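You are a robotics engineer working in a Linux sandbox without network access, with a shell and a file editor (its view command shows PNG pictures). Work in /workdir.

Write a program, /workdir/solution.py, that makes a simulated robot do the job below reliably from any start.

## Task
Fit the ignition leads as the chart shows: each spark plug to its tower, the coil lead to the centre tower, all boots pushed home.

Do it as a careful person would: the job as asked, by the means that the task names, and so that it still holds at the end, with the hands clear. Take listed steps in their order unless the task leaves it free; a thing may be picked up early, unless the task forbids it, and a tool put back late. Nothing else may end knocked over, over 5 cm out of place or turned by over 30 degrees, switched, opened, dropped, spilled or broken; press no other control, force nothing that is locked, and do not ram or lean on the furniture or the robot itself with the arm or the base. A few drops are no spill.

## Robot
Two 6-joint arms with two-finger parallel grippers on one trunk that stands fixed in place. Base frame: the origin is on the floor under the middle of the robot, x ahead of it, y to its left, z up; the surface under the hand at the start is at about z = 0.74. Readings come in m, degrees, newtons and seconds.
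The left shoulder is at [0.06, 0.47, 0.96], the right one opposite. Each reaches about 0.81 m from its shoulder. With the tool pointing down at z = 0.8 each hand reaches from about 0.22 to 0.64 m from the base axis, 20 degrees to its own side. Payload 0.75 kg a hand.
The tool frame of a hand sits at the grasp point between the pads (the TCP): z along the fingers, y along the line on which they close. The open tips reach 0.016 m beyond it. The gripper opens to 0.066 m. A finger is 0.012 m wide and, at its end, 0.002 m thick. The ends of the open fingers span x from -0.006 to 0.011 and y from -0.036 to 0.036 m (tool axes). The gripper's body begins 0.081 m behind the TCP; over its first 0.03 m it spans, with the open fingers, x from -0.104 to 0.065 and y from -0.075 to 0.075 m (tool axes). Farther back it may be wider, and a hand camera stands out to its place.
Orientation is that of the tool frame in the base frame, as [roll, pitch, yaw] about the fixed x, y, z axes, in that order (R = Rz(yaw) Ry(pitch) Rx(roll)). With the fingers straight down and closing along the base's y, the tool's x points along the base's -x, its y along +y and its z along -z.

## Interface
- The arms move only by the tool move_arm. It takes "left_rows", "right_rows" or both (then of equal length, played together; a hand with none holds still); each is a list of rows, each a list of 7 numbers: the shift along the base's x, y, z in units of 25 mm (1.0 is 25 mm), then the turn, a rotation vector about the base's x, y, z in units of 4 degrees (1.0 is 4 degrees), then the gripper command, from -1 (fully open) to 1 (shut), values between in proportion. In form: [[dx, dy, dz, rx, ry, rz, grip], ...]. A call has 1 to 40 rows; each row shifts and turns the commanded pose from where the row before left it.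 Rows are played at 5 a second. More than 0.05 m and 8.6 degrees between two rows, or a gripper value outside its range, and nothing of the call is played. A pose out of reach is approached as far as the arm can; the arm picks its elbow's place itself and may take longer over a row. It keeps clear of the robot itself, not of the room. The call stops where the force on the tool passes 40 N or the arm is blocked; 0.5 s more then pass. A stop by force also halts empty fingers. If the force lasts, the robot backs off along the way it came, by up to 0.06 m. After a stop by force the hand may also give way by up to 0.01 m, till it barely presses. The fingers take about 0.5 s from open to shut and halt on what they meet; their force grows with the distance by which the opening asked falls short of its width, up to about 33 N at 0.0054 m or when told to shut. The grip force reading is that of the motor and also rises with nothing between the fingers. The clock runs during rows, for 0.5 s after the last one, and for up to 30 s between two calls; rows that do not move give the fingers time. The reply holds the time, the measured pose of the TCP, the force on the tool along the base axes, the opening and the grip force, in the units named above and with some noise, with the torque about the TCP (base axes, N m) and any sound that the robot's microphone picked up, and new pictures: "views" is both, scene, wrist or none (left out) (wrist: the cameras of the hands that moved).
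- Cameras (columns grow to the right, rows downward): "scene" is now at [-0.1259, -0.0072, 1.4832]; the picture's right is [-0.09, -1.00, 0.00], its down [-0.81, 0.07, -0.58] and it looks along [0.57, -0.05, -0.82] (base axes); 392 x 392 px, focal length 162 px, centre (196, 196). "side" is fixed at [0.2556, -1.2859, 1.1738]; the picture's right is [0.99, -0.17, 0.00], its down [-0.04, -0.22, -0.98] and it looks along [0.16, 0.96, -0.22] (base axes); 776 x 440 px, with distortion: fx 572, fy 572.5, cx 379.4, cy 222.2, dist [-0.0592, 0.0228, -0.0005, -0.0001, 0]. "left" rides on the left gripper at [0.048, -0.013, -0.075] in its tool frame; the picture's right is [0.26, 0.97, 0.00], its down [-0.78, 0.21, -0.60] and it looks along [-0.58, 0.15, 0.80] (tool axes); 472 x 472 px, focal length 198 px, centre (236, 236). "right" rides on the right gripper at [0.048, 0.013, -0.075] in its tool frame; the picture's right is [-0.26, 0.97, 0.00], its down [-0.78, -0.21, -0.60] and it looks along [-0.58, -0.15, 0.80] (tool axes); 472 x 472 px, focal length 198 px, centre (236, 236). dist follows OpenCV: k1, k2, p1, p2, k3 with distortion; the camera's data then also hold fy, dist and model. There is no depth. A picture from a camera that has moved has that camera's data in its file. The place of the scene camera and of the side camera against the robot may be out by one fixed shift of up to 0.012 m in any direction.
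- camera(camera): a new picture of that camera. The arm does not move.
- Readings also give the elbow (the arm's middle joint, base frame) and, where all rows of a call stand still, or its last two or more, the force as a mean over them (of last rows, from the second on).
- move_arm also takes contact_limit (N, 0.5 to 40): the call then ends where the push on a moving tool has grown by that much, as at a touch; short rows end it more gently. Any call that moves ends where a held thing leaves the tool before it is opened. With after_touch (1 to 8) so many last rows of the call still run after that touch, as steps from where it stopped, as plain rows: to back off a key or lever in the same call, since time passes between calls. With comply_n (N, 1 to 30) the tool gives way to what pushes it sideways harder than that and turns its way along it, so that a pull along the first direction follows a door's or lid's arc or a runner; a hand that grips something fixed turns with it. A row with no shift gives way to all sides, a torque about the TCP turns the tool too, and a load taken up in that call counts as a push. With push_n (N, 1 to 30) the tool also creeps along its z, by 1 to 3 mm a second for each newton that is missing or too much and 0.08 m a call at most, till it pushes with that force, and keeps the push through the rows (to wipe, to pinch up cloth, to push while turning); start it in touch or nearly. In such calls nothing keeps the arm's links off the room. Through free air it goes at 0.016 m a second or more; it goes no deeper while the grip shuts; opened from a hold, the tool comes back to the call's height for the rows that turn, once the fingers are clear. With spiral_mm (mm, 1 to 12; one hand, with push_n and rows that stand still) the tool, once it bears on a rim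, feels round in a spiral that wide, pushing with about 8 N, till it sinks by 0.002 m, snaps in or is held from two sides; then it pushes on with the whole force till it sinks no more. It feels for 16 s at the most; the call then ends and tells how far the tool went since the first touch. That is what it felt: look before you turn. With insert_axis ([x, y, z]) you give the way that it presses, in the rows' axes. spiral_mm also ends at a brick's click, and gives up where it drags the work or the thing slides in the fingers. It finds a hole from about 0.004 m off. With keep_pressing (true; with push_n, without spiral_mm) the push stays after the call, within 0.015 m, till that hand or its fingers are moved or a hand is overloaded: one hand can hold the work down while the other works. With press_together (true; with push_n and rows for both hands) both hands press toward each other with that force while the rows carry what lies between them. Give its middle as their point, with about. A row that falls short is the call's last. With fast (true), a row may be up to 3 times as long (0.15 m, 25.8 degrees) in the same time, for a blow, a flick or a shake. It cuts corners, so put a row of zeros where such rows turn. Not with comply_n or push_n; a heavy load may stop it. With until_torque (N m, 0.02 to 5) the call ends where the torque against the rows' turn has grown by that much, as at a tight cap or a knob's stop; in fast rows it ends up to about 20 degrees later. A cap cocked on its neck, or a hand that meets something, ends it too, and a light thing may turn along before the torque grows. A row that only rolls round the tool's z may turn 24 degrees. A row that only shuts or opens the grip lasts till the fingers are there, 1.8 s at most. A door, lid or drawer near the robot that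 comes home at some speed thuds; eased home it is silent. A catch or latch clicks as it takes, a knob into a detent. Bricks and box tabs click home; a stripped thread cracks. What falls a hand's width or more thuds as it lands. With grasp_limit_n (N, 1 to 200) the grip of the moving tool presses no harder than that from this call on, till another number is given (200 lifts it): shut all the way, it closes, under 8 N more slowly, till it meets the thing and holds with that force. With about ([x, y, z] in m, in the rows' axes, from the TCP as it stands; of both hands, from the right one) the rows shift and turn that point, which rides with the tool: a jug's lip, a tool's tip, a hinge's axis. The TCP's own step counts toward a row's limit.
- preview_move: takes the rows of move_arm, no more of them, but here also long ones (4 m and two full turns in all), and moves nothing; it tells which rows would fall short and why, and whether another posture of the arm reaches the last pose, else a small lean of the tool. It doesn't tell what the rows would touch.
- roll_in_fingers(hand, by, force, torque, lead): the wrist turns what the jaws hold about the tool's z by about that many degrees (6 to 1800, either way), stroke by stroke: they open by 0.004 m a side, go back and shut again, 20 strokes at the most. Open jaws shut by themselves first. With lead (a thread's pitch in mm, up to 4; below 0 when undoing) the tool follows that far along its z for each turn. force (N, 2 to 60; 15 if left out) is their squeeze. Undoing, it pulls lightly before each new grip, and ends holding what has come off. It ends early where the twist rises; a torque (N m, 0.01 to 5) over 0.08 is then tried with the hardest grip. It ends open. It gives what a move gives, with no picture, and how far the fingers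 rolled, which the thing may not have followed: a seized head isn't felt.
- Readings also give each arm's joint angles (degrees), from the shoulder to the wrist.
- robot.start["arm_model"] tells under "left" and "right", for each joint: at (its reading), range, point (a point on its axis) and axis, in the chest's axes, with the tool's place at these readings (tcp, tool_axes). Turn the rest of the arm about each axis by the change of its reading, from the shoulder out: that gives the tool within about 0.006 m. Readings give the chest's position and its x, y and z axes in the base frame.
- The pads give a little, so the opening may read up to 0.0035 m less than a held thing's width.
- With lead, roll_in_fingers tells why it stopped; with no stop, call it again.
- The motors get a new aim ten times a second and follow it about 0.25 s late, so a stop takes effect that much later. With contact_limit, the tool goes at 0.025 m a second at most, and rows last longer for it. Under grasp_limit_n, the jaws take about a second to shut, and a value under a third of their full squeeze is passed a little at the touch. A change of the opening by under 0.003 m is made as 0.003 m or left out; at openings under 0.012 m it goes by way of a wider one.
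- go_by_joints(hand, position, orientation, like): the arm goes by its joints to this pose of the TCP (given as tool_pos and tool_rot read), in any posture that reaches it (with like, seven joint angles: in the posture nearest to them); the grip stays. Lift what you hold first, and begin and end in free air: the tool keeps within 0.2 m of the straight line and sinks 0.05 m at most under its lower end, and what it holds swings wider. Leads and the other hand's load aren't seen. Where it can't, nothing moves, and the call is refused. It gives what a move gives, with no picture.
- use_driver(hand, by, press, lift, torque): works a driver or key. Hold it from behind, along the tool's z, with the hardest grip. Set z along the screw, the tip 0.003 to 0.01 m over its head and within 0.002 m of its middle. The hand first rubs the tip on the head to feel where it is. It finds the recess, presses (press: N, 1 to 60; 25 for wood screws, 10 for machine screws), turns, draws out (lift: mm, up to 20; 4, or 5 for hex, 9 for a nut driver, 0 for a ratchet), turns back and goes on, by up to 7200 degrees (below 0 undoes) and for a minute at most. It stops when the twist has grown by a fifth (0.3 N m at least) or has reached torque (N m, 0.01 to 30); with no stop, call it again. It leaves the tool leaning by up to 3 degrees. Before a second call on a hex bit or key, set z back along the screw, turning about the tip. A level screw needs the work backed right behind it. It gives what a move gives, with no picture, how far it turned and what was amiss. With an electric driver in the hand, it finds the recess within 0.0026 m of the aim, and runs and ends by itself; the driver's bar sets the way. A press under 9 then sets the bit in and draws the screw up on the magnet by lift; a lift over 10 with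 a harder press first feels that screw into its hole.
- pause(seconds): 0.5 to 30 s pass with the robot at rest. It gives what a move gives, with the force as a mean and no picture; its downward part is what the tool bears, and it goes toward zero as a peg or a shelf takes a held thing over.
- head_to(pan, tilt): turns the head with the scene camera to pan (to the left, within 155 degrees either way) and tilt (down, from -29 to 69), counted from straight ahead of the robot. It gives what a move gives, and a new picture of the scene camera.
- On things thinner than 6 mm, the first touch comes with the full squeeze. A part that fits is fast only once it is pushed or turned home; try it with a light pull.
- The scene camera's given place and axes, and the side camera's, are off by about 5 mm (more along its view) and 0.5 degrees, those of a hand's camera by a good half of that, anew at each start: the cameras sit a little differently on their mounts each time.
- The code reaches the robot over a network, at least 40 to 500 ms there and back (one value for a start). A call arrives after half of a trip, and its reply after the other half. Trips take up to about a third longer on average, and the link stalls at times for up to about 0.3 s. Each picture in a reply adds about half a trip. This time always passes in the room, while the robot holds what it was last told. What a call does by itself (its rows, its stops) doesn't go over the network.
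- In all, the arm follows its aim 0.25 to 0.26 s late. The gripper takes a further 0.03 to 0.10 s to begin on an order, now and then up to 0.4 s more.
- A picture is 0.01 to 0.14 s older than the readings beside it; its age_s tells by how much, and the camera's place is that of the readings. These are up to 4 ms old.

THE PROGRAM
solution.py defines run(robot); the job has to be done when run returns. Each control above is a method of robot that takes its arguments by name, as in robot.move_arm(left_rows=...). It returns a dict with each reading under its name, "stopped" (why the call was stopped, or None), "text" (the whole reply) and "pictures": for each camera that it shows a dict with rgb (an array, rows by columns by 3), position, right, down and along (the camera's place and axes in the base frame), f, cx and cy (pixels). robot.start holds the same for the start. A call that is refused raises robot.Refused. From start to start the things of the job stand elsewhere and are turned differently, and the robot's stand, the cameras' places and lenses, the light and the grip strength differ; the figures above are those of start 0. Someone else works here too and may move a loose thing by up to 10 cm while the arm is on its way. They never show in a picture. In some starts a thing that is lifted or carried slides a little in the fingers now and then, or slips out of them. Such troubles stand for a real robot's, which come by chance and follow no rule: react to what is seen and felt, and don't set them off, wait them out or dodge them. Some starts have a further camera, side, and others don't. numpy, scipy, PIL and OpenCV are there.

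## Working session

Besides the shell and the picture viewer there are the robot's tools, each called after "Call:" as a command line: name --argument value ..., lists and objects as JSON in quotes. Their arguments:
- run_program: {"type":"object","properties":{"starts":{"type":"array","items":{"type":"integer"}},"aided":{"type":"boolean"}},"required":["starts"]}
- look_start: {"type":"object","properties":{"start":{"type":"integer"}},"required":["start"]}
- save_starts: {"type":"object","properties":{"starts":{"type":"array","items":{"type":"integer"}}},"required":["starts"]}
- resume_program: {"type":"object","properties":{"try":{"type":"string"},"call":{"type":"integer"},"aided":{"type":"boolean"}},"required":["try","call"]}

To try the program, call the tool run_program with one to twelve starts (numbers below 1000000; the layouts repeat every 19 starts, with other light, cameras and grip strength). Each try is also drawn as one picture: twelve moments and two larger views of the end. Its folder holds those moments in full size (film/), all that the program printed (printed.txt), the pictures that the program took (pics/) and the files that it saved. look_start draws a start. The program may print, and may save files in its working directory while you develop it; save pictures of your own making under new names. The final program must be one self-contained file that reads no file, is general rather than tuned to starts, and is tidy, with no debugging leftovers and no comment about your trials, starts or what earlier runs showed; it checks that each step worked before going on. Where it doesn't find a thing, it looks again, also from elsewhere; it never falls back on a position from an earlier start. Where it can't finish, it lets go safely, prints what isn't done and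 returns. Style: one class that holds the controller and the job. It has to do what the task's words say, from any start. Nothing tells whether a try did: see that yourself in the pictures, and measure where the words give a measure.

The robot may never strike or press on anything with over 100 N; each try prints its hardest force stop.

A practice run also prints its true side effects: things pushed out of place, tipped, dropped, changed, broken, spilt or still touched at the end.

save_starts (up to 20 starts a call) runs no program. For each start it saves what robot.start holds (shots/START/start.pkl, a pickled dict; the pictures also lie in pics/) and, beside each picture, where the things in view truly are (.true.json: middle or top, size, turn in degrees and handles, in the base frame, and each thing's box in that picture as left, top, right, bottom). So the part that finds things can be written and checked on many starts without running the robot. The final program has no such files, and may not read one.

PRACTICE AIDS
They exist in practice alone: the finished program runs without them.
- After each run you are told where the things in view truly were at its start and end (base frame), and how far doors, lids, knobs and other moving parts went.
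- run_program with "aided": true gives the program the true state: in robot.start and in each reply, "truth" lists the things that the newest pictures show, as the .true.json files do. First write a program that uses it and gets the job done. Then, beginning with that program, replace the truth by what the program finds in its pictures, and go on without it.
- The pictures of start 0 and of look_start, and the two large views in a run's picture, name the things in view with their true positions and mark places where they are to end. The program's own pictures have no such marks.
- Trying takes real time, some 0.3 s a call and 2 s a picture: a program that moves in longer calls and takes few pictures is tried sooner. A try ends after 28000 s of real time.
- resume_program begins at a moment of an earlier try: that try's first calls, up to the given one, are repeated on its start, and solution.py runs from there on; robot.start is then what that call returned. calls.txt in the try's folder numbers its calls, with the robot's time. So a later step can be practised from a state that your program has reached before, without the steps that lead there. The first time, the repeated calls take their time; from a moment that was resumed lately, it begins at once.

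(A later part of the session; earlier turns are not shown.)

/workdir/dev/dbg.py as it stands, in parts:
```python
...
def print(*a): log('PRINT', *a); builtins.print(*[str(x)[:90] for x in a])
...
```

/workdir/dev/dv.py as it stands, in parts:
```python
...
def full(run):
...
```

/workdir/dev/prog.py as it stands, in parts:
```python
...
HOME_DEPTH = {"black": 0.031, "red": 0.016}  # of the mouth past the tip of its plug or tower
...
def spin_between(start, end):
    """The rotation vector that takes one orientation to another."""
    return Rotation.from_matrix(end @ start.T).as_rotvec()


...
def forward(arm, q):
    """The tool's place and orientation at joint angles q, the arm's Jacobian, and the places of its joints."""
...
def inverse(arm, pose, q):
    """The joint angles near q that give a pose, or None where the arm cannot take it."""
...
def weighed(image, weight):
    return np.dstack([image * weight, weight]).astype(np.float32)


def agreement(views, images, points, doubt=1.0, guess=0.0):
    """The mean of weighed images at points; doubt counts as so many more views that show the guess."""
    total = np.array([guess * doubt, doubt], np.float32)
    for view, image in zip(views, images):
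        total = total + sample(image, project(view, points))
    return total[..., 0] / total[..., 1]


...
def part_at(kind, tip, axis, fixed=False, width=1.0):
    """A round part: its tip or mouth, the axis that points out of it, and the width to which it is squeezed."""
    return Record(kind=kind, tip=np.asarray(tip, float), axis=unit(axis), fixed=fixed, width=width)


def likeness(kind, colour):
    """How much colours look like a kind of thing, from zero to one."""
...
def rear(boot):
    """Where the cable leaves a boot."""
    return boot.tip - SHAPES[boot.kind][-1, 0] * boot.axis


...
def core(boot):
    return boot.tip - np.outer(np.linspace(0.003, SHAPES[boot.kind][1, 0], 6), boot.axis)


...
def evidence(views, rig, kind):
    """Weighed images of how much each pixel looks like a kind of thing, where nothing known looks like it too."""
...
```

```bash
cd /workdir && cat > dev/t.py <<'E'
from dv import *
for run,h in (('011_start0','right'),('011_start7','right'),('011_start7','left')):
    s,V=full(run); A=s.arms[h]; W=Record(**{**vars(A),'limits':A.ranges*2+[-1,1]}); O=[];last=None
    for m in s.data['moves']:
        if m[1]==h:
            qc=inverse(W,m[4],m[3])
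            if qc is None or (last is not None and np.allclose(last,m[8])): continue
            last=m[8]; p,R=forward(A,qc-m[8])[:2]
            O.append((m[0],m[2],np.r_[(m[4][0]-p)*1000,np.degrees(R.T@spin_between(R,m[4][1]))],np.degrees(m[8]),p))
    print(run,h)
    for tag in ('survey','take_stock','travel','pick','push_home','release'):
        a=np.array([o[2] for o in O if o[1]==tag]); b=np.array([o[3] for o in O if o[1]==tag])
        print(f'{tag:10}',len(a),'cart',a.mean(0).round(1),a.std(0).round(1),'joint',b.mean(0).round(1),b.std(0).round(1))
E
python3 dev/t.py
```

```text
011_start0 right
survey     12 cart [ 2.5  1.6  3.   0.3 -0.6 -0.1] [0.9 0.7 2.6 0.6 0.4 0.3] joint [ 0.2 -0.1 -0.5 -0.5 -0.2  0.3] [0.3 0.3 0.5 0.5 0.7 0.5]
take_stock 42 cart [ 0.4  0.4  2.4  0.2 -0.5  0.1] [1.  1.5 3.6 0.4 0.4 0.3] joint [ 0.2 -0.1 -0.3 -0.6  0.1  0.5] [0.2 0.6 0.5 0.4 0.4 0.5]
travel     18 cart [2.1 0.7 1.4 0.3 0.  0.3] [2.9 1.1 3.3 0.4 0.8 0.4] joint [ 0.2 -0.1 -0.2 -0.4 -0.2  0.5] [0.4 0.5 0.5 0.4 0.3 0.4]
pick       12 cart [5.5 2.2 7.1 0.2 1.5 0.8] [1.  1.1 2.9 0.5 0.6 0.6] joint [-0.5 -1.  -0.4  0.6 -0.4 -0.2] [0.2 0.4 0.5 0.1 0.5 0.4]
push_home  22 cart [ 3.2  0.9  9.4 -0.4 -0.7 -0.2] [1.6 1.4 2.2 0.2 0.5 0.5] joint [ 0.  -0.6 -0.9 -0.3  0.5  0.2] [0.1 0.4 0.4 0.2 0.2 0.3]
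release    6 cart [ 3.   0.4  9.8 -0.3 -0.3 -0.2] [1.3 2.2 2.6 0.2 1.1 0.7] joint [-0.1 -0.7 -0.9 -0.2  0.5  0.1] [0.1 0.5 0.8 0.5 0.6 0.3]
011_start7 right
survey     12 cart [ 1.7  0.8  1.9  0.2 -0.1  0. ] [0.8 0.8 2.7 0.6 0.4 0.2] joint [ 0.1  0.  -0.4 -0.3 -0.   0.3] [0.3 0.3 0.5 0.5 0.5 0.6]
take_stock 36 cart [ 1.1  0.  -0.4  0.2 -0.1  0.1] [1.2 1.5 3.6 0.4 0.4 0.4] joint [-0.1  0.2 -0.  -0.3 -0.4  0.1] [0.4 0.6 0.4 0.3 0.5 0.3]
travel     16 cart [ 2.5  0.7 -1.7  0.4  0.3  0.2] [2.2 1.2 2.5 0.3 0.9 0.3] joint [-0.   0.2 -0.  -0.1 -0.7  0.2] [0.5 0.3 0.5 0.5 0.6 0.4]
pick       10 cart [5.4 2.3 1.8 0.2 2.  0.7] [0.5 1.2 2.  0.6 0.3 0.5] joint [-0.6 -0.7  0.   0.7 -1.4 -0.3] [0.2 0.4 0.5 0.2 0.4 0.4]
push_home  15 cart [ 4.1  1.2  6.9 -0.2 -0.4 -0.5] [1.  1.1 1.3 0.2 0.4 0.5] joint [-0.   0.  -1.5 -0.1  0.8  0.1] [0.1 0.3 0.6 0.2 0.3 0.2]
release    5 cart [ 3.  -0.4  7.1 -0.2 -0.5 -0.4] [0.6 1.  1.2 0.2 0.2 0.6] joint [-0.1 -0.  -1.4 -0.1  0.7 -0.1] [0.1 0.2 0.5 0.2 0.3 0.2]
011_start7 left
survey     12 cart [ 1.3 -1.6 -0.6 -0.4 -0.3  0.1] [0.8 1.3 2.5 0.5 0.3 0.3] joint [ 0.3  0.2 -0.2 -0.7 -0.4  0.5] [0.4 0.3 0.7 0.5 0.7 0.7]
take_stock 36 cart [ 1.  -1.1 -2.2 -0.5 -0.3  0. ] [1.1 1.5 3.1 0.4 0.4 0.3] joint [ 0.3  0.5  0.  -0.8 -0.5  0.5] [0.3 0.7 0.5 0.4 0.5 0.7]
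travel     14 cart [ 3.4 -0.6 -3.  -0.4 -0.  -0.4] [2.4 0.8 1.2 0.6 0.4 0.5] joint [ 0.2  0.5 -0.1 -0.7 -0.7  0.7] [0.6 0.3 0.5 0.2 0.3 0.2]
pick       8 cart [ 6.  -1.2 -0.6 -0.3  1.6 -0.9] [1.6 2.4 2.4 0.2 0.3 0.4] joint [-1.   0.1 -0.7  0.8 -0.9 -0.5] [0.4 0.3 0.2 0.2 0.2 0.3]
push_home  21 cart [ 4.  -3.5  6.8  0.4 -0.4  0.1] [0.8 0.7 4.1 0.5 0.2 0.2] joint [-0.   0.2 -1.6 -0.1  0.8  0. ] [0.2 0.3 0.5 0.3 0.4 0.4]
release    4 cart [ 2.9 -2.5  9.3  0.5 -0.6  0.1] [0.4 0.7 5.1 0.4 0.3 0.3] joint [ 0.1 -0.2 -1.3 -0.2  0.7  0.1] [0.1 0.4 0.3 0.2 0.4 0.3]
```

```bash
cd /workdir && cat > dev/t.py <<'E'
from dv import *
for run in ('011_start0','011_start4','011_start5','011_start7'):
    s,V=full(run)
    for k in (0,len(s.stocks)//2,len(s.stocks)-1):
        W=[V[n] for n in s.stocks[k][0]]; out=[]
        for job in s.jobs:
            for kind,so in job.sockets.items():
                b=part_at(kind,so.tip-HOME_DEPTH[kind]*so.axis,-so.axis)
                c=agreement(W,evidence(W,s.rig,'cable'),rear(b)-np.outer([.005,.01,.015],b.axis),doubt=.2).mean()
                o=agreement(W,evidence(W,s.rig,kind),core(b)[3:],doubt=.2).mean()
                out.append(f'{kind[0]}{c:.2f}/{o:.2f}')
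        print(run[-1],k,*out)
E
python3 dev/t.py
```

```text
0 0 r0.00/0.00 b0.17/0.00 r0.00/0.00 b0.10/0.00 r0.26/0.00 b0.18/0.00 r0.00/0.00 r0.00/0.00 b0.18/0.01
0 3 r0.36/0.00 b0.87/0.56 r0.00/0.00 b0.75/0.56 r0.27/0.00 b0.44/0.00 r0.00/0.00 r0.00/0.00 b0.13/0.00
0 6 r0.51/0.00 b0.85/0.56 r0.00/0.00 b0.82/0.56 r0.57/0.19 b0.86/0.56 r0.00/0.00 r0.06/0.00 b0.89/0.56
4 0 r0.00/0.00 b0.10/0.00 r0.00/0.00 b0.10/0.00 r0.00/0.00 b0.21/0.00 r0.00/0.00 r0.00/0.00 b0.22/0.00
4 5 r0.20/0.00 b0.83/0.56 r0.00/0.00 b0.46/0.56 r0.00/0.00 b0.07/0.00 r0.00/0.00 r0.00/0.00 b0.26/0.00
4 9 r0.18/0.00 b0.79/0.56 r0.00/0.00 b0.35/0.56 r0.36/0.00 b0.82/0.56 r0.00/0.00 r0.00/0.00 b0.17/0.00
5 0 r0.00/0.00 b0.00/0.00 r0.00/0.00 b0.09/0.00 r0.00/0.00 b0.18/0.00 r0.00/0.00 r0.00/0.00 b0.00/0.05
5 6 r0.00/0.00 b0.00/0.00 r0.00/0.00 b0.04/0.00 r0.00/0.00 b0.02/0.00 r0.00/0.00 r0.00/0.00 b0.08/0.00
5 11 r0.00/0.00 b0.00/0.00 r0.00/0.00 b0.04/0.00 r0.00/0.00 b0.08/0.00 r0.00/0.00 r0.00/0.00 b0.07/0.00
7 0 r0.00/0.00 b0.00/0.00 r0.00/0.00 b0.00/0.00 r0.29/0.00 b0.00/0.00 r0.00/0.00 r0.00/0.00 b0.00/0.00
7 3 r0.26/0.00 b0.81/0.56 r0.00/0.00 b0.73/0.56 r0.47/0.20 b0.84/0.56 r0.00/0.00 r0.00/0.00 b0.04/0.00
7 5 r0.20/0.00 b0.75/0.56 r0.00/0.00 b0.72/0.54 r0.48/0.19 b0.80/0.55 r0.00/0.00 r0.51/0.00 b0.90/0.56
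```

```bash
cd /workdir && cat > dev/t.py <<'E'
from dv import *
for run in ('011_start0','011_start4','011_start5','011_start7'):
    s,V=full(run)
    for k in (0,len(s.stocks)//2,len(s.stocks)-1):
        W=[V[n] for n in s.stocks[k][0]]; out=[]
        for job in s.jobs:
            for kind,so in job.sockets.items():
                p=so.tip-{'red':0,'black':.018}[kind]*so.axis
                c=agreement(W,[weighed(likeness(kind,v.colour),v.free) for v in W],p,doubt=.1)
                out.append(f'{kind[0]}{c:.2f}')
        print(run[-1],k,*out)
E
python3 dev/t.py
```

```text
0 0 r0.00 b0.00 r0.00 b0.00 r0.00 b0.00 r0.00 r0.00 b0.00
0 3 r0.78 b0.78 r0.96 b0.49 r0.00 b0.00 r0.00 r0.00 b0.00
0 6 r0.53 b0.78 r0.64 b0.73 r0.74 b0.98 r0.52 r0.97 b0.65
4 0 r0.00 b0.00 r0.00 b0.00 r0.00 b0.00 r0.00 r0.00 b0.00
4 5 r0.78 b0.97 r0.94 b0.98 r0.00 b0.00 r0.00 r0.00 b0.00
4 9 r0.78 b0.98 r0.65 b0.72 r0.70 b0.75 r0.59 r0.00 b0.00
5 0 r0.00 b0.00 r0.00 b0.00 r0.00 b0.00 r0.00 r0.00 b0.00
5 6 r0.00 b0.00 r0.00 b0.00 r0.00 b0.00 r0.00 r0.00 b0.00
5 11 r0.00 b0.00 r0.00 b0.00 r0.00 b0.00 r0.00 r0.00 b0.00
7 0 r0.00 b0.00 r0.00 b0.04 r0.00 b0.06 r0.00 r0.00 b0.00
7 3 r0.77 b0.88 r0.94 b0.77 r0.75 b0.72 r0.00 r0.00 b0.00
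7 5 r0.78 b0.98 r0.62 b0.75 r0.80 b0.78 r0.45 r0.89 b0.65
```

```bash
cd /workdir && wc -l src/*.py dev/*.py && cat dev/build.sh
```

```text
    73 src/a_head.py
   196 src/b_geom.py
   154 src/c_pictures.py
   215 src/d_parts.py
    83 src/e_cables.py
    58 src/f_chart.py
   193 src/g_plan.py
   239 src/m_motion.py
   346 src/n_job.py
    56 dev/base.py
   125 dev/dbg.py
    97 dev/dv.py
     4 dev/ed.py
  1557 dev/prog.py
   168 dev/sfm.py
    11 dev/t.py
     6 dev/t2.py
    29 dev/tb.py
    17 dev/x1.py
    10 dev/x2.py
    55 dev/x3.py
     2 dev/x4.py
    17 dev/x5.py
  3711 total
#!/bin/bash
# build.sh [experiment file]: dev build with logging; without an argument the final build
cd /workdir
cat src/*.py > dev/prog.py
if [ -n "$1" ]; then cat dev/prog.py dev/dbg.py dev/$1 > solution.py; else cp dev/prog.py solution.py; fi
python3 -m py_compile solution.py && rm -rf __pycache__
```

```bash
cd /workdir && cat src/a_head.py src/b_geom.py src/c_pictures.py
```

```text
"""Fits the ignition leads of a bench engine: plugs to towers as its chart shows, the coil lead to the centre."""
from contextlib import suppress
from itertools import combinations, product
from types import SimpleNamespace as Record

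import cv2
import numpy as np
from numpy.linalg import norm
from scipy import ndimage
from scipy.optimize import least_squares, linear_sum_assignment
from scipy.spatial import cKDTree
from scipy.spatial.transform import Rotation

HANDS = ("left", "right")
SIDE = {"left": 1.0, "right": -1.0}
OTHER = {"left": "right", "right": "left"}
X, Y, Z = np.eye(3)

# The robot. Lengths are in metres and angles in degrees, but joint values are in radians.
JOINTS = [0, 1, 3, 4, 5, 6]
JOINT_PLAY = np.radians([0.12, 1.1, 0.45, 0.12, 0.25, 0.12])  # half the band in which friction holds a joint
JOINT_STIFFNESS = np.degrees([3.0, 4.0, 4.2, 0.9, 2.9, 0.9])  # N m a radian
FULL_OPENING, WRIST_REACH = 0.066, 0.585
PAD = np.array([0.003, 0, 0.01])  # where the pads bear on a boot, in the tool's frame
POINTING_DOWN = np.diag([-1.0, 1.0, -1.0])
# Sections of a finger, as (z, least x, greatest x, inner y, outer y), with y counted from its pad.
FINGER = np.array([(17, -3, 8, 0, 2), (-5, -11, 13, 0, 10), (-40, -25, 21, 1, 25), (-55, -30, 25, 3, 38),
                   (-78, -30, 19, 3, 42)]) / 1000
# Boxes, as least and greatest x, y and z in millimetres: the gripper's rail, two cameras and wrist, and the stand.
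GRIPPER = [(-28, 18, -75, 75, -102, -75), (15, 65, -26, 26, -97, -72), (-112, -25, -23, 23, -142, -93),
           (-32, 32, -32, 32, -215, -100)]
STAND = (-300, 170, -620, 620, 780, 835)

# The parts.
TOWER_RING = 0.033
PLUG_PITCH, PLUG_RISE, CHART_LEAN = 0.09, 25, 30
# Round parts as (depth behind the tip or mouth, radius).
SHAPES = {"black": np.array([(0, 9), (44, 9), (56, 4.5)]) / 1000,
          "red": np.array([(0, 10.5), (28.5, 10.5), (40.5, 4.5)]) / 1000,
          "plug": np.array([(6, 3.7), (10, 5.25), (29, 5.25)]) / 1000,
          "coil": np.array([(0, 14), (25, 14), (30, 5)]) / 1000,
          "cable": np.array([(0, 3.5)]) / 1000}
# The head's plate, block and cover, from the bench under the middle of the plug tips.
HEAD = [(33, 160, -207, 207, 0, 7), (49, 141, -181, 181, 0, 86), (56, 134, -173, 173, 86, 132)]
# The plates of distributor and coil and the distributor's bracket, from the bench under the centre tower's tip.
PLATES = [(42, 137, -51, 51, 0, 7), (48, 130, -190, -100, 0, 7), (55, 120, -25, 25, 0, 60)]
LEAD_LENGTH, COIL_LEAD_LENGTH, CABLE_RADIUS = 0.495, 0.29, 0.0035

# The job.
HAND_FOR = {"black": "left", "red": "right"}
GRASP_DEPTH = {"black": 0.03, "red": 0.025, "cable": 0.0}  # behind the mouth
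HOME_DEPTH = {"black": 0.031, "red": 0.016}  # of the mouth past the tip of its plug or tower
HOVER, TRAVEL_HEIGHT = 0.045, 0.29
MOST_PUSH = 30  # newtons
AIMS = np.array([(0, 0), (0, 3), (0, -3), (3, 0), (-3, 0), (0, 6), (0, -6)]) / 1000  # tried in turn, as (left, up)
FAIR_COST, MOST_COST = 4.0, 9.0  # of a grasp or a push that is good enough, and that is still worth trying
TOWER_ORDER = (1, -1), (-1, -1), (1, 1), (0, 0), (-1, 1)  # as (left, up): no boot then bars the way to a later one


def mirrored(*stations):
    return [(station, np.multiply(station, [1, -1, 1, -1, 1, -1])) for station in stations]


# Where the hands look from. The tour is varied enough to calibrate the arms; the overview keeps above fitted leads.
TOUR = mirrored((0.33, 0.17, 0.30, -15, 5, 0), (0.38, 0.14, 0.24, -15, -12, -8), (0.33, 0.14, 0.20, -10, 15, -10),
                (0.32, 0.20, 0.21, 35, 10, 0), (0.37, 0.30, 0.19, 20, -10, 10), (0.42, 0.36, 0.22, -15, -12, 0),
                (0.40, 0.38, 0.20, -65, 10, 0), (0.30, 0.30, 0.22, -30, 15, 0))
CLOSE_UP = [((0.43, 0.22, 0.19, -20, -15, 0), (0.45, -0.28, 0.19, 35, 0, 0)),
            ((0.38, 0.18, 0.12, 0, 10, -10), (0.45, -0.22, 0.18, 0, 10, 0)),
            ((0.37, 0.05, 0.13, -10, 12, -20), (0.48, -0.22, 0.20, 0, -10, 15)),
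            ((0.42, 0.07, 0.19, -30, -5, -15), (0.44, -0.19, 0.19, -25, 5, 0))]
OVERVIEW = mirrored((0.28, 0.33, 0.29, -15, 0, 0), (0.38, 0.35, 0.29, -15, -28, 0), (0.36, 0.14, 0.29, -10, -28, -8),
                    (0.27, 0.14, 0.29, -10, 0, -8), (0.215, 0.13, 0.17, -15, 30, 0), (0.23, 0.31, 0.17, -25, 28, 0))


# ---------------------------------------------------------------------------------------------- geometry

def unit(v):
    v = np.asarray(v, float)
    return v / np.maximum(norm(v, axis=-1, keepdims=True), 1e-12)


def spin(vector):
    """The rotation matrix of a rotation vector."""
    return cv2.Rodrigues(np.asarray(vector, float))[0]


def spin_between(start, end):
    """The rotation vector that takes one orientation to another."""
    return Rotation.from_matrix(end @ start.T).as_rotvec()


def turn(axis, degrees):
    return spin(unit(axis) * np.radians(degrees))


def angle(a, b):
    return np.degrees(np.arccos(np.clip(unit(a) @ unit(b), -1, 1)))


def leaning(heading, tilt, roll=0.0):
    """The tool's orientation when it points down, tilted toward a heading and rolled about that heading."""
    return turn(Z, heading) @ turn(X, roll) @ turn(Y, -tilt) @ POINTING_DOWN


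def frame_along(axis):
    """Columns: the axis, the level direction to its left, and the upward direction across it."""
    left = np.cross(Z, axis)
    left = unit(left) if norm(left) > 1e-6 else Y
    return np.column_stack([axis, left, np.cross(axis, left)])


def between(start, end, share):
    """The pose at a share of the way from one pose to another."""
    return start[0] + share * (end[0] - start[0]), spin(share * spin_between(start[1], end[1])) @ start[1]


def box_points(low, high, step):
    spans = (np.arange(a, b, step, dtype=np.float32) for a, b in zip(low, high))
    return np.stack(np.meshgrid(*spans, indexing="ij"), -1)


def ramp(values, low, high):
    return np.clip((values - low) / (high - low), 0, 1)


# ------------------------------------------------------------------------------------------------ solids

def box(limits, place=np.zeros(3), frame=np.eye(3)):
    """A box from its least and greatest x, y and z, in millimetres, in a frame."""
    low, high = np.reshape(limits, (3, 2)).T / 1000
    return Record(centre=place + frame @ (low + high) / 2, frame=frame, half=(high - low) / 2, round=False)


def rod(start, end, radius):
    half = np.array([norm(end - start) / 2, radius, radius])
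    return Record(centre=(start + end) / 2, frame=frame_along(unit(end - start)), half=half, round=True)


def clearance(solids, points):
    """How far each point is from the nearest solid; below zero inside one."""
    least = np.ones(np.shape(points)[:-1])
    for solid in solids:
        local = np.abs((points - solid.centre) @ solid.frame)
        if solid.round:
            local = np.stack([local[..., 0], norm(local[..., 1:], axis=-1)], -1)
        beyond = local - solid.half[:local.shape[-1]]
        least = np.minimum(least, norm(np.maximum(beyond, 0), axis=-1) + np.minimum(beyond.max(-1), 0))
    return least


def skin(solid, step):
    """Points on a solid's surface."""
    counts = np.ceil(2 * solid.half / step).astype(int) + 1
    cube = np.stack(np.meshgrid(*(np.linspace(-1, 1, count) for count in counts)), -1).reshape(-1, 3)
    cube = cube[np.abs(cube).max(1) == 1]
    if solid.round:
        cube[:, 1:] = unit(cube[:, 1:]) * np.abs(cube[:, 1:]).max(1, keepdims=True)
    return solid.centre + cube * solid.half @ solid.frame.T


# -------------------------------------------------------------------------------------------- kinematics

def forward(arm, q):
    """The tool's place and orientation at joint angles q, the arm's Jacobian, and the places of its joints."""
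    R, shift, axes, points = np.eye(3), np.zeros(3), [], []
    for axis, point, change in zip(arm.axes, arm.points, q - arm.rest):
        axes.append(R @ axis)
        points.append(R @ point + shift)
        step = spin(axis * change)
        shift = shift + R @ (point - step @ point)
        R = R @ step
    place = R @ arm.tool[0] + shift
    jacobian = np.vstack([np.cross(axes, place - np.array(points)).T, np.transpose(axes)])
    return place, R @ arm.tool[1], jacobian, points


def inverse(arm, pose, q):
    """The joint angles near q that give a pose, or None where the arm cannot take it."""
    for _ in range(40):
        place, R, jacobian, _ = forward(arm, q)
        error = np.r_[pose[0] - place, spin_between(R, pose[1])]
        if norm(error) < 1e-5:
            return q if np.all((q > arm.limits[:, 0]) & (q < arm.limits[:, 1])) else None
        step = np.linalg.solve(jacobian.T @ jacobian + 1e-7 * np.eye(6), jacobian.T @ error)
        q = q + step * min(1.0, 0.4 / np.abs(step).max())
    return None


def arm_solids(arm, q):
    """The upper arm, the forearm and the parts of the gripper at true joint angles q."""
    place, R, _, joints = forward(arm, q)
    links = [rod(joints[1], joints[2], 0.06), rod(joints[2], joints[4], 0.045)]
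    return links + [box(limits, place, R) for limits in GRIPPER + [(-30, 25, -60, 60, -75, 17)]]


def camera_pose(arm, view, errors):
    """Where a hand's camera truly was, given the errors of the six joint readings and of the camera's mount."""
    read, true = forward(arm, view.q), forward(arm, view.q + errors[:6])
    twist = true[1] @ read[1].T
    place = view.read_place + view.read_axes @ errors[6:9]
    return true[0] + twist @ (place - read[0]), twist @ view.read_axes @ spin(errors[9:])


# ----------------------------------------------------------------------------------------------- cameras

def project(view, points):
    """Pixel places (column, row) of points; those behind the camera land far outside the picture."""
    local = (points - view.place) @ view.axes
    depth = local[..., 2:]
    return np.where(depth > 0.005, local[..., :2] / np.maximum(depth, 0.005) * view.f + view.centre, -1e4)


def sight_lines(view, pixels):
    """Unit directions of pixels in the camera's own axes."""
    flat = (np.asarray(pixels, float) - view.centre) / view.f
    return unit(np.concatenate([flat, np.ones_like(flat[..., :1])], -1))


def rays(view, pixels):
    return sight_lines(view, pixels) @ view.axes.T


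def sample(image, pixels):
    """The image's values at fractional pixels, zero outside it."""
    flat = np.asarray(pixels, np.float32).reshape(-1, 2)
    padded = np.zeros((-(-max(len(flat), 1) // 1024) * 1024, 2), np.float32)
    padded[:len(flat)] = flat
    values = cv2.remap(image, padded.reshape(-1, 1024, 2), None, cv2.INTER_LINEAR)
    return values.reshape(-1, *image.shape[2:])[:len(flat)].reshape(*np.shape(pixels)[:-1], *image.shape[2:])


def meeting_points(start_a, along_a, start_b, along_b):
    """Where pairs of rays pass closest, how far apart they pass, and the lesser distance along them."""
    cosine, gap = (along_a * along_b).sum(-1), start_b - start_a
    on_a, on_b = (gap * along_a).sum(-1), (gap * along_b).sum(-1)
    spread = np.maximum(1 - cosine ** 2, 1e-9)
    reach_a, reach_b = (on_a - cosine * on_b) / spread, (cosine * on_a - on_b) / spread
    a, b = start_a + reach_a[..., None] * along_a, start_b + reach_b[..., None] * along_b
    return (a + b) / 2, norm(a - b, axis=-1), np.minimum(reach_a, reach_b)


def epipolar_errors(gap, along_a, along_b):
    """By what angle pairs of rays, which start a gap apart, fail to meet."""
    normal_a, normal_b = np.cross(gap, along_a), np.cross(gap, along_b)
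    return (normal_a * along_b).sum(-1) / np.sqrt((normal_a ** 2 + normal_b ** 2).sum(-1) + 1e-12)


def find_features(view):
    grey = cv2.cvtColor(view.rgb, cv2.COLOR_RGB2GRAY)
    free = cv2.erode(view.free, np.ones((9, 9))).astype(np.uint8)
    points, descriptions = cv2.SIFT_create(1500, contrastThreshold=0.01).detectAndCompute(grey, free)
    if len(points) < 2:
        return np.zeros((0, 3)), np.zeros((0, 128))
    pixels = np.array([point.pt for point in points]) - 0.25
    return sight_lines(view, pixels), np.sqrt(descriptions / descriptions.sum(1, keepdims=True))


def match_features(a, b, tolerance):
    """Sight lines of the features that two views share, as far as their present poses allow within an angle."""
    (lines_a, looks_a), (lines_b, looks_b) = a.features, b.features
    if min(len(lines_a), len(lines_b)) < 2 or norm(b.place - a.place) < 0.025:
        return np.zeros((0, 3)), np.zeros((0, 3))
    distance = 2 - 2 * looks_a @ looks_b.T
    best, nearest = distance.argmin(1), np.partition(distance, 1, axis=1)
    good = (nearest[:, 0] < 0.55 * nearest[:, 1]) & (distance.argmin(0)[best] == np.arange(len(best)))
    errors = epipolar_errors(b.place - a.place, lines_a @ a.axes.T, lines_b[best] @ b.axes.T)
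    good &= np.abs(errors) < np.radians(tolerance)
    return lines_a[good], lines_b[best[good]]


def clear_of_fingers(view):
    """One where the picture shows the room, zero where it shows the gripper."""
    free = np.ones(view.rgb.shape[:2], np.float32)
    corners = np.array([(x, y + view.opening / 2, z) for z, *sides in FINGER for x, y in product(sides[:2], sides[2:])])
    for side in (1, -1):
        local = (view.tool[0] + corners * [1, side, 1] @ view.tool[1].T - view.place) @ view.axes
        pixels = np.int32(local[:, :2] / np.maximum(local[:, 2:], 0.002) * view.f + view.centre)
        for first in range(0, len(corners) - 4, 4):
            cv2.fillConvexPoly(free, cv2.convexHull(pixels[first:first + 8]), 0)
    free[int(0.94 * len(free)):] = 0
    return cv2.erode(free, np.ones((7, 7)))


def disc(size):
    return cv2.getStructuringElement(cv2.MORPH_ELLIPSE, (size, size))


def redness(colour):
    return (colour[..., 0] - colour[..., 1]) / (colour[..., 0] + colour[..., 1] + 0.05)


def clear_of(view, solids):
    """One where the picture shows none of the solids."""
    free = np.ones(view.rgb.shape[:2], np.float32)
    for solid in solids:
        pixels = project(view, skin(solid, max(0.02, solid.half.max() / 15)))
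        pixels = np.int32(pixels[np.abs(pixels).max(1) < 5000])
        if len(pixels):
            cv2.fillConvexPoly(free, cv2.convexHull(pixels), 0)
    return cv2.erode(free, np.ones((5, 5)))


def weighed(image, weight):
    return np.dstack([image * weight, weight]).astype(np.float32)


def agreement(views, images, points, doubt=1.0, guess=0.0):
    """The mean of weighed images at points; doubt counts as so many more views that show the guess."""
    total = np.array([guess * doubt, doubt], np.float32)
    for view, image in zip(views, images):
        total = total + sample(image, project(view, points))
    return total[..., 0] / total[..., 1]


def brass_spots(view):
    """The middles of small bright spots on a red-brown ground."""
    lift = cv2.morphologyEx(cv2.GaussianBlur(view.colour[..., 1], (0, 0), 0.7), cv2.MORPH_TOPHAT, disc(17))
    ground = cv2.morphologyEx(redness(view.colour), cv2.MORPH_CLOSE, disc(17))
    core = (lift > 0.45 * cv2.dilate(lift, disc(9))) & (lift > 0.15) & (ground > 0.2) & (view.free > 0)
    _, _, stats, middles = cv2.connectedComponentsWithStats(core.astype(np.uint8))
    sizes = stats[:, 2:4]
    return middles[(stats[:, 4] >= 4) & (sizes.max(1) < 18) & (stats[:, 4] > 0.45 * sizes.max(1) ** 2)]


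def nearest_spots(views, spots, points):
    """For each view and point, the way in pixels from the point's picture to the nearest spot."""
    pixels = [project(view, points) for view in views]
    return np.array([own[cKDTree(own).query(at)[1]] - at for own, at in zip(spots, pixels)])


def find_cap(views):
    """The distributor cap: its axis, its centre tower's tip and those of the ring; None if it isn't seen."""
    seen = [(view, spots) for view in views for spots in [brass_spots(view)] if len(spots)]
    points = [np.zeros((0, 3))]
    for (a, spots_a), (b, spots_b) in combinations(seen, 2):
        along_a, along_b = rays(a, spots_a)[:, None], rays(b, spots_b)[None]
        meeting, apart, reach = meeting_points(a.place, along_a, b.place, along_b)
        points.append(meeting[(apart < 0.002) & (reach > 0.05) & (reach < 0.5) & ((along_a * along_b).sum(-1) < 0.98)])
    points = np.concatenate(points)
    if len(points) < 5:
        return None
    views, spots = zip(*seen)
    support = ramp(norm(nearest_spots(views, spots, points), axis=-1), 2.5, 0.5).sum(0)
    tips = []
    for k in np.argsort(-support):
        if len(tips) < 25 and support[k] > 2 and all(norm(points[k] - points[tip]) > 0.012 for tip in tips):
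            tips.append(k)
    best, best_support = None, 0
    for centre in tips:
        near = [tip for tip in tips if abs(norm(points[tip] - points[centre]) - TOWER_RING) < 0.005]
        for a, b in combinations(near, 2):
            first, second = points[a] - points[centre], points[b] - points[centre]
            if abs(angle(first, second) - 90) < 10:
                R = Rotation.align_vectors([first, second], [Y, Z])[0].as_matrix()
                pattern = points[centre] + TOWER_RING * np.array([0 * X, Y, Z, -Y, -Z]) @ R.T
                votes = ramp(norm(nearest_spots(views, spots, pattern), axis=-1), 4, 1).sum(0)
                if votes.min() > 1.5 and votes.sum() > best_support:
                    best, best_support = (points[centre], R), votes.sum()
    if best is None:
        return None

    def pattern(trial):
        return best[0] + trial[:3] + trial[6] * np.array([0 * X, Y, Z, -Y, -Z]) @ (spin(trial[3:6]) @ best[1]).T

    def misses(trial):
        return nearest_spots(views, spots, pattern(trial)).ravel()

    fit = least_squares(misses, np.r_[np.zeros(6), TOWER_RING], loss="arctan", x_scale=[1] * 3 + [30] * 3 + [1]).x
    tips, axis = pattern(fit), (spin(fit[3:6]) @ best[1])[:, 0]
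    return Record(centre=tips[0], ring=tips[1:], axis=axis * np.sign(axis[2]))


def plug_axis(yaw):
    """The direction in which a plug stands out of a head that is turned by yaw."""
    return turn(Z, yaw) @ turn(Y, PLUG_RISE) @ -X


def find_plug_row(views, cap):
    """The rough places of the four plug tips, from left to right, and their axis; None if they aren't seen."""
    step, low = 0.003, cap.centre + [-0.14, 0.05, -0.09]
    grid = box_points(low, low + [0.2, 0.52, 0.1], step)
    lifts = [cv2.morphologyEx(view.colour.min(2), cv2.MORPH_TOPHAT, disc(21)) for view in views]
    white = agreement(views, [weighed(ramp(lift, 0.1, 0.6), view.free) for view, lift in zip(views, lifts)], grid)
    best, best_score = None, 0.3
    for yaw in range(-15, 16, 2):
        axis, row = plug_axis(yaw), turn(Z, yaw) @ Y * PLUG_PITCH
        up = frame_along(axis)[:, 2]

        def at(*shifts):
            return sum(ndimage.shift(white, -np.round(shift / step), order=0) for shift in shifts) / len(shifts)

        beside = (side * 0.016 - axis * 0.015 for side in (up, -up, unit(row), -unit(row)))
        single = at(*(-axis * depth for depth in (0.01, 0.018, 0.026))) - 0.5 * at(axis * 0.01, *beside)
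        score = sum(ndimage.shift(single, np.round(k * row / step), order=0) for k in range(4)) / 4
        if score.max() > best_score:
            first = grid.reshape(-1, 3)[score.argmax()]
            best, best_score = Record(tips=first - np.arange(4)[:, None] * row, axis=axis), score.max()
    return best


def model_rig(plugs, cap, table, bench_points):
    """The bench and what is bolted to it, as solids and as points on their skin."""
    left = unit((plugs[0].tip - plugs[-1].tip) * [1, 1, 0])
    frame = np.column_stack([np.cross(left, Z), left, Z])
    head, post = (np.r_[point[:2], table] for point in (np.mean([plug.tip for plug in plugs], 0), cap.centre))
    on_top = bench_points[np.abs(bench_points[:, 2] - table) < 0.003]
    edge = np.quantile((on_top - head) @ frame[:, 0], 0.002)
    coil = [post + frame @ [x, -0.145, 0.04] for x in (0.008, 0.038, 0.137)]
    rig = Record(
        frame=frame, head=head, post=post, edge=edge, centre=(plugs[0].tip[1] + cap.centre[1]) / 2,
        coil=part_at("coil", coil[1], frame[:, 0], fixed=True), stand=box(STAND),
        bench=box((1000 * edge, 700, -700, 600, -40, 0), head, frame),
        dark=[box(limits, head, frame) for limits in HEAD] + [box(limits, post, frame) for limits in PLATES]
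        + [rod(*coil[:2], 0.014), rod(*coil[1:], 0.029)],
        cap=[rod(cap.centre - 0.023 * cap.axis, cap.centre - 0.085 * cap.axis, 0.049)]
        + [rod(tip - near * cap.axis, tip - far * cap.axis, radius)
           for tip in (cap.centre, *cap.ring) for near, far, radius in ((-0.003, 0.003, 0.004), (0.003, 0.023, 0.0065))],
        plugs=[rod(plug.tip - near * plug.axis, plug.tip - far * plug.axis, radius)
               for plug in plugs for near, far, radius in ((0, 0.034, 0.006), (0.034, 0.056, 0.012))])
    rig.skin = np.vstack([skin(solid, 0.004) for solid in rig.cap + rig.plugs] + [skin(solid, 0.008) for solid in rig.dark])
    rig.stand_skin = skin(box((100, *STAND[1:])), 0.015)
    return rig
```

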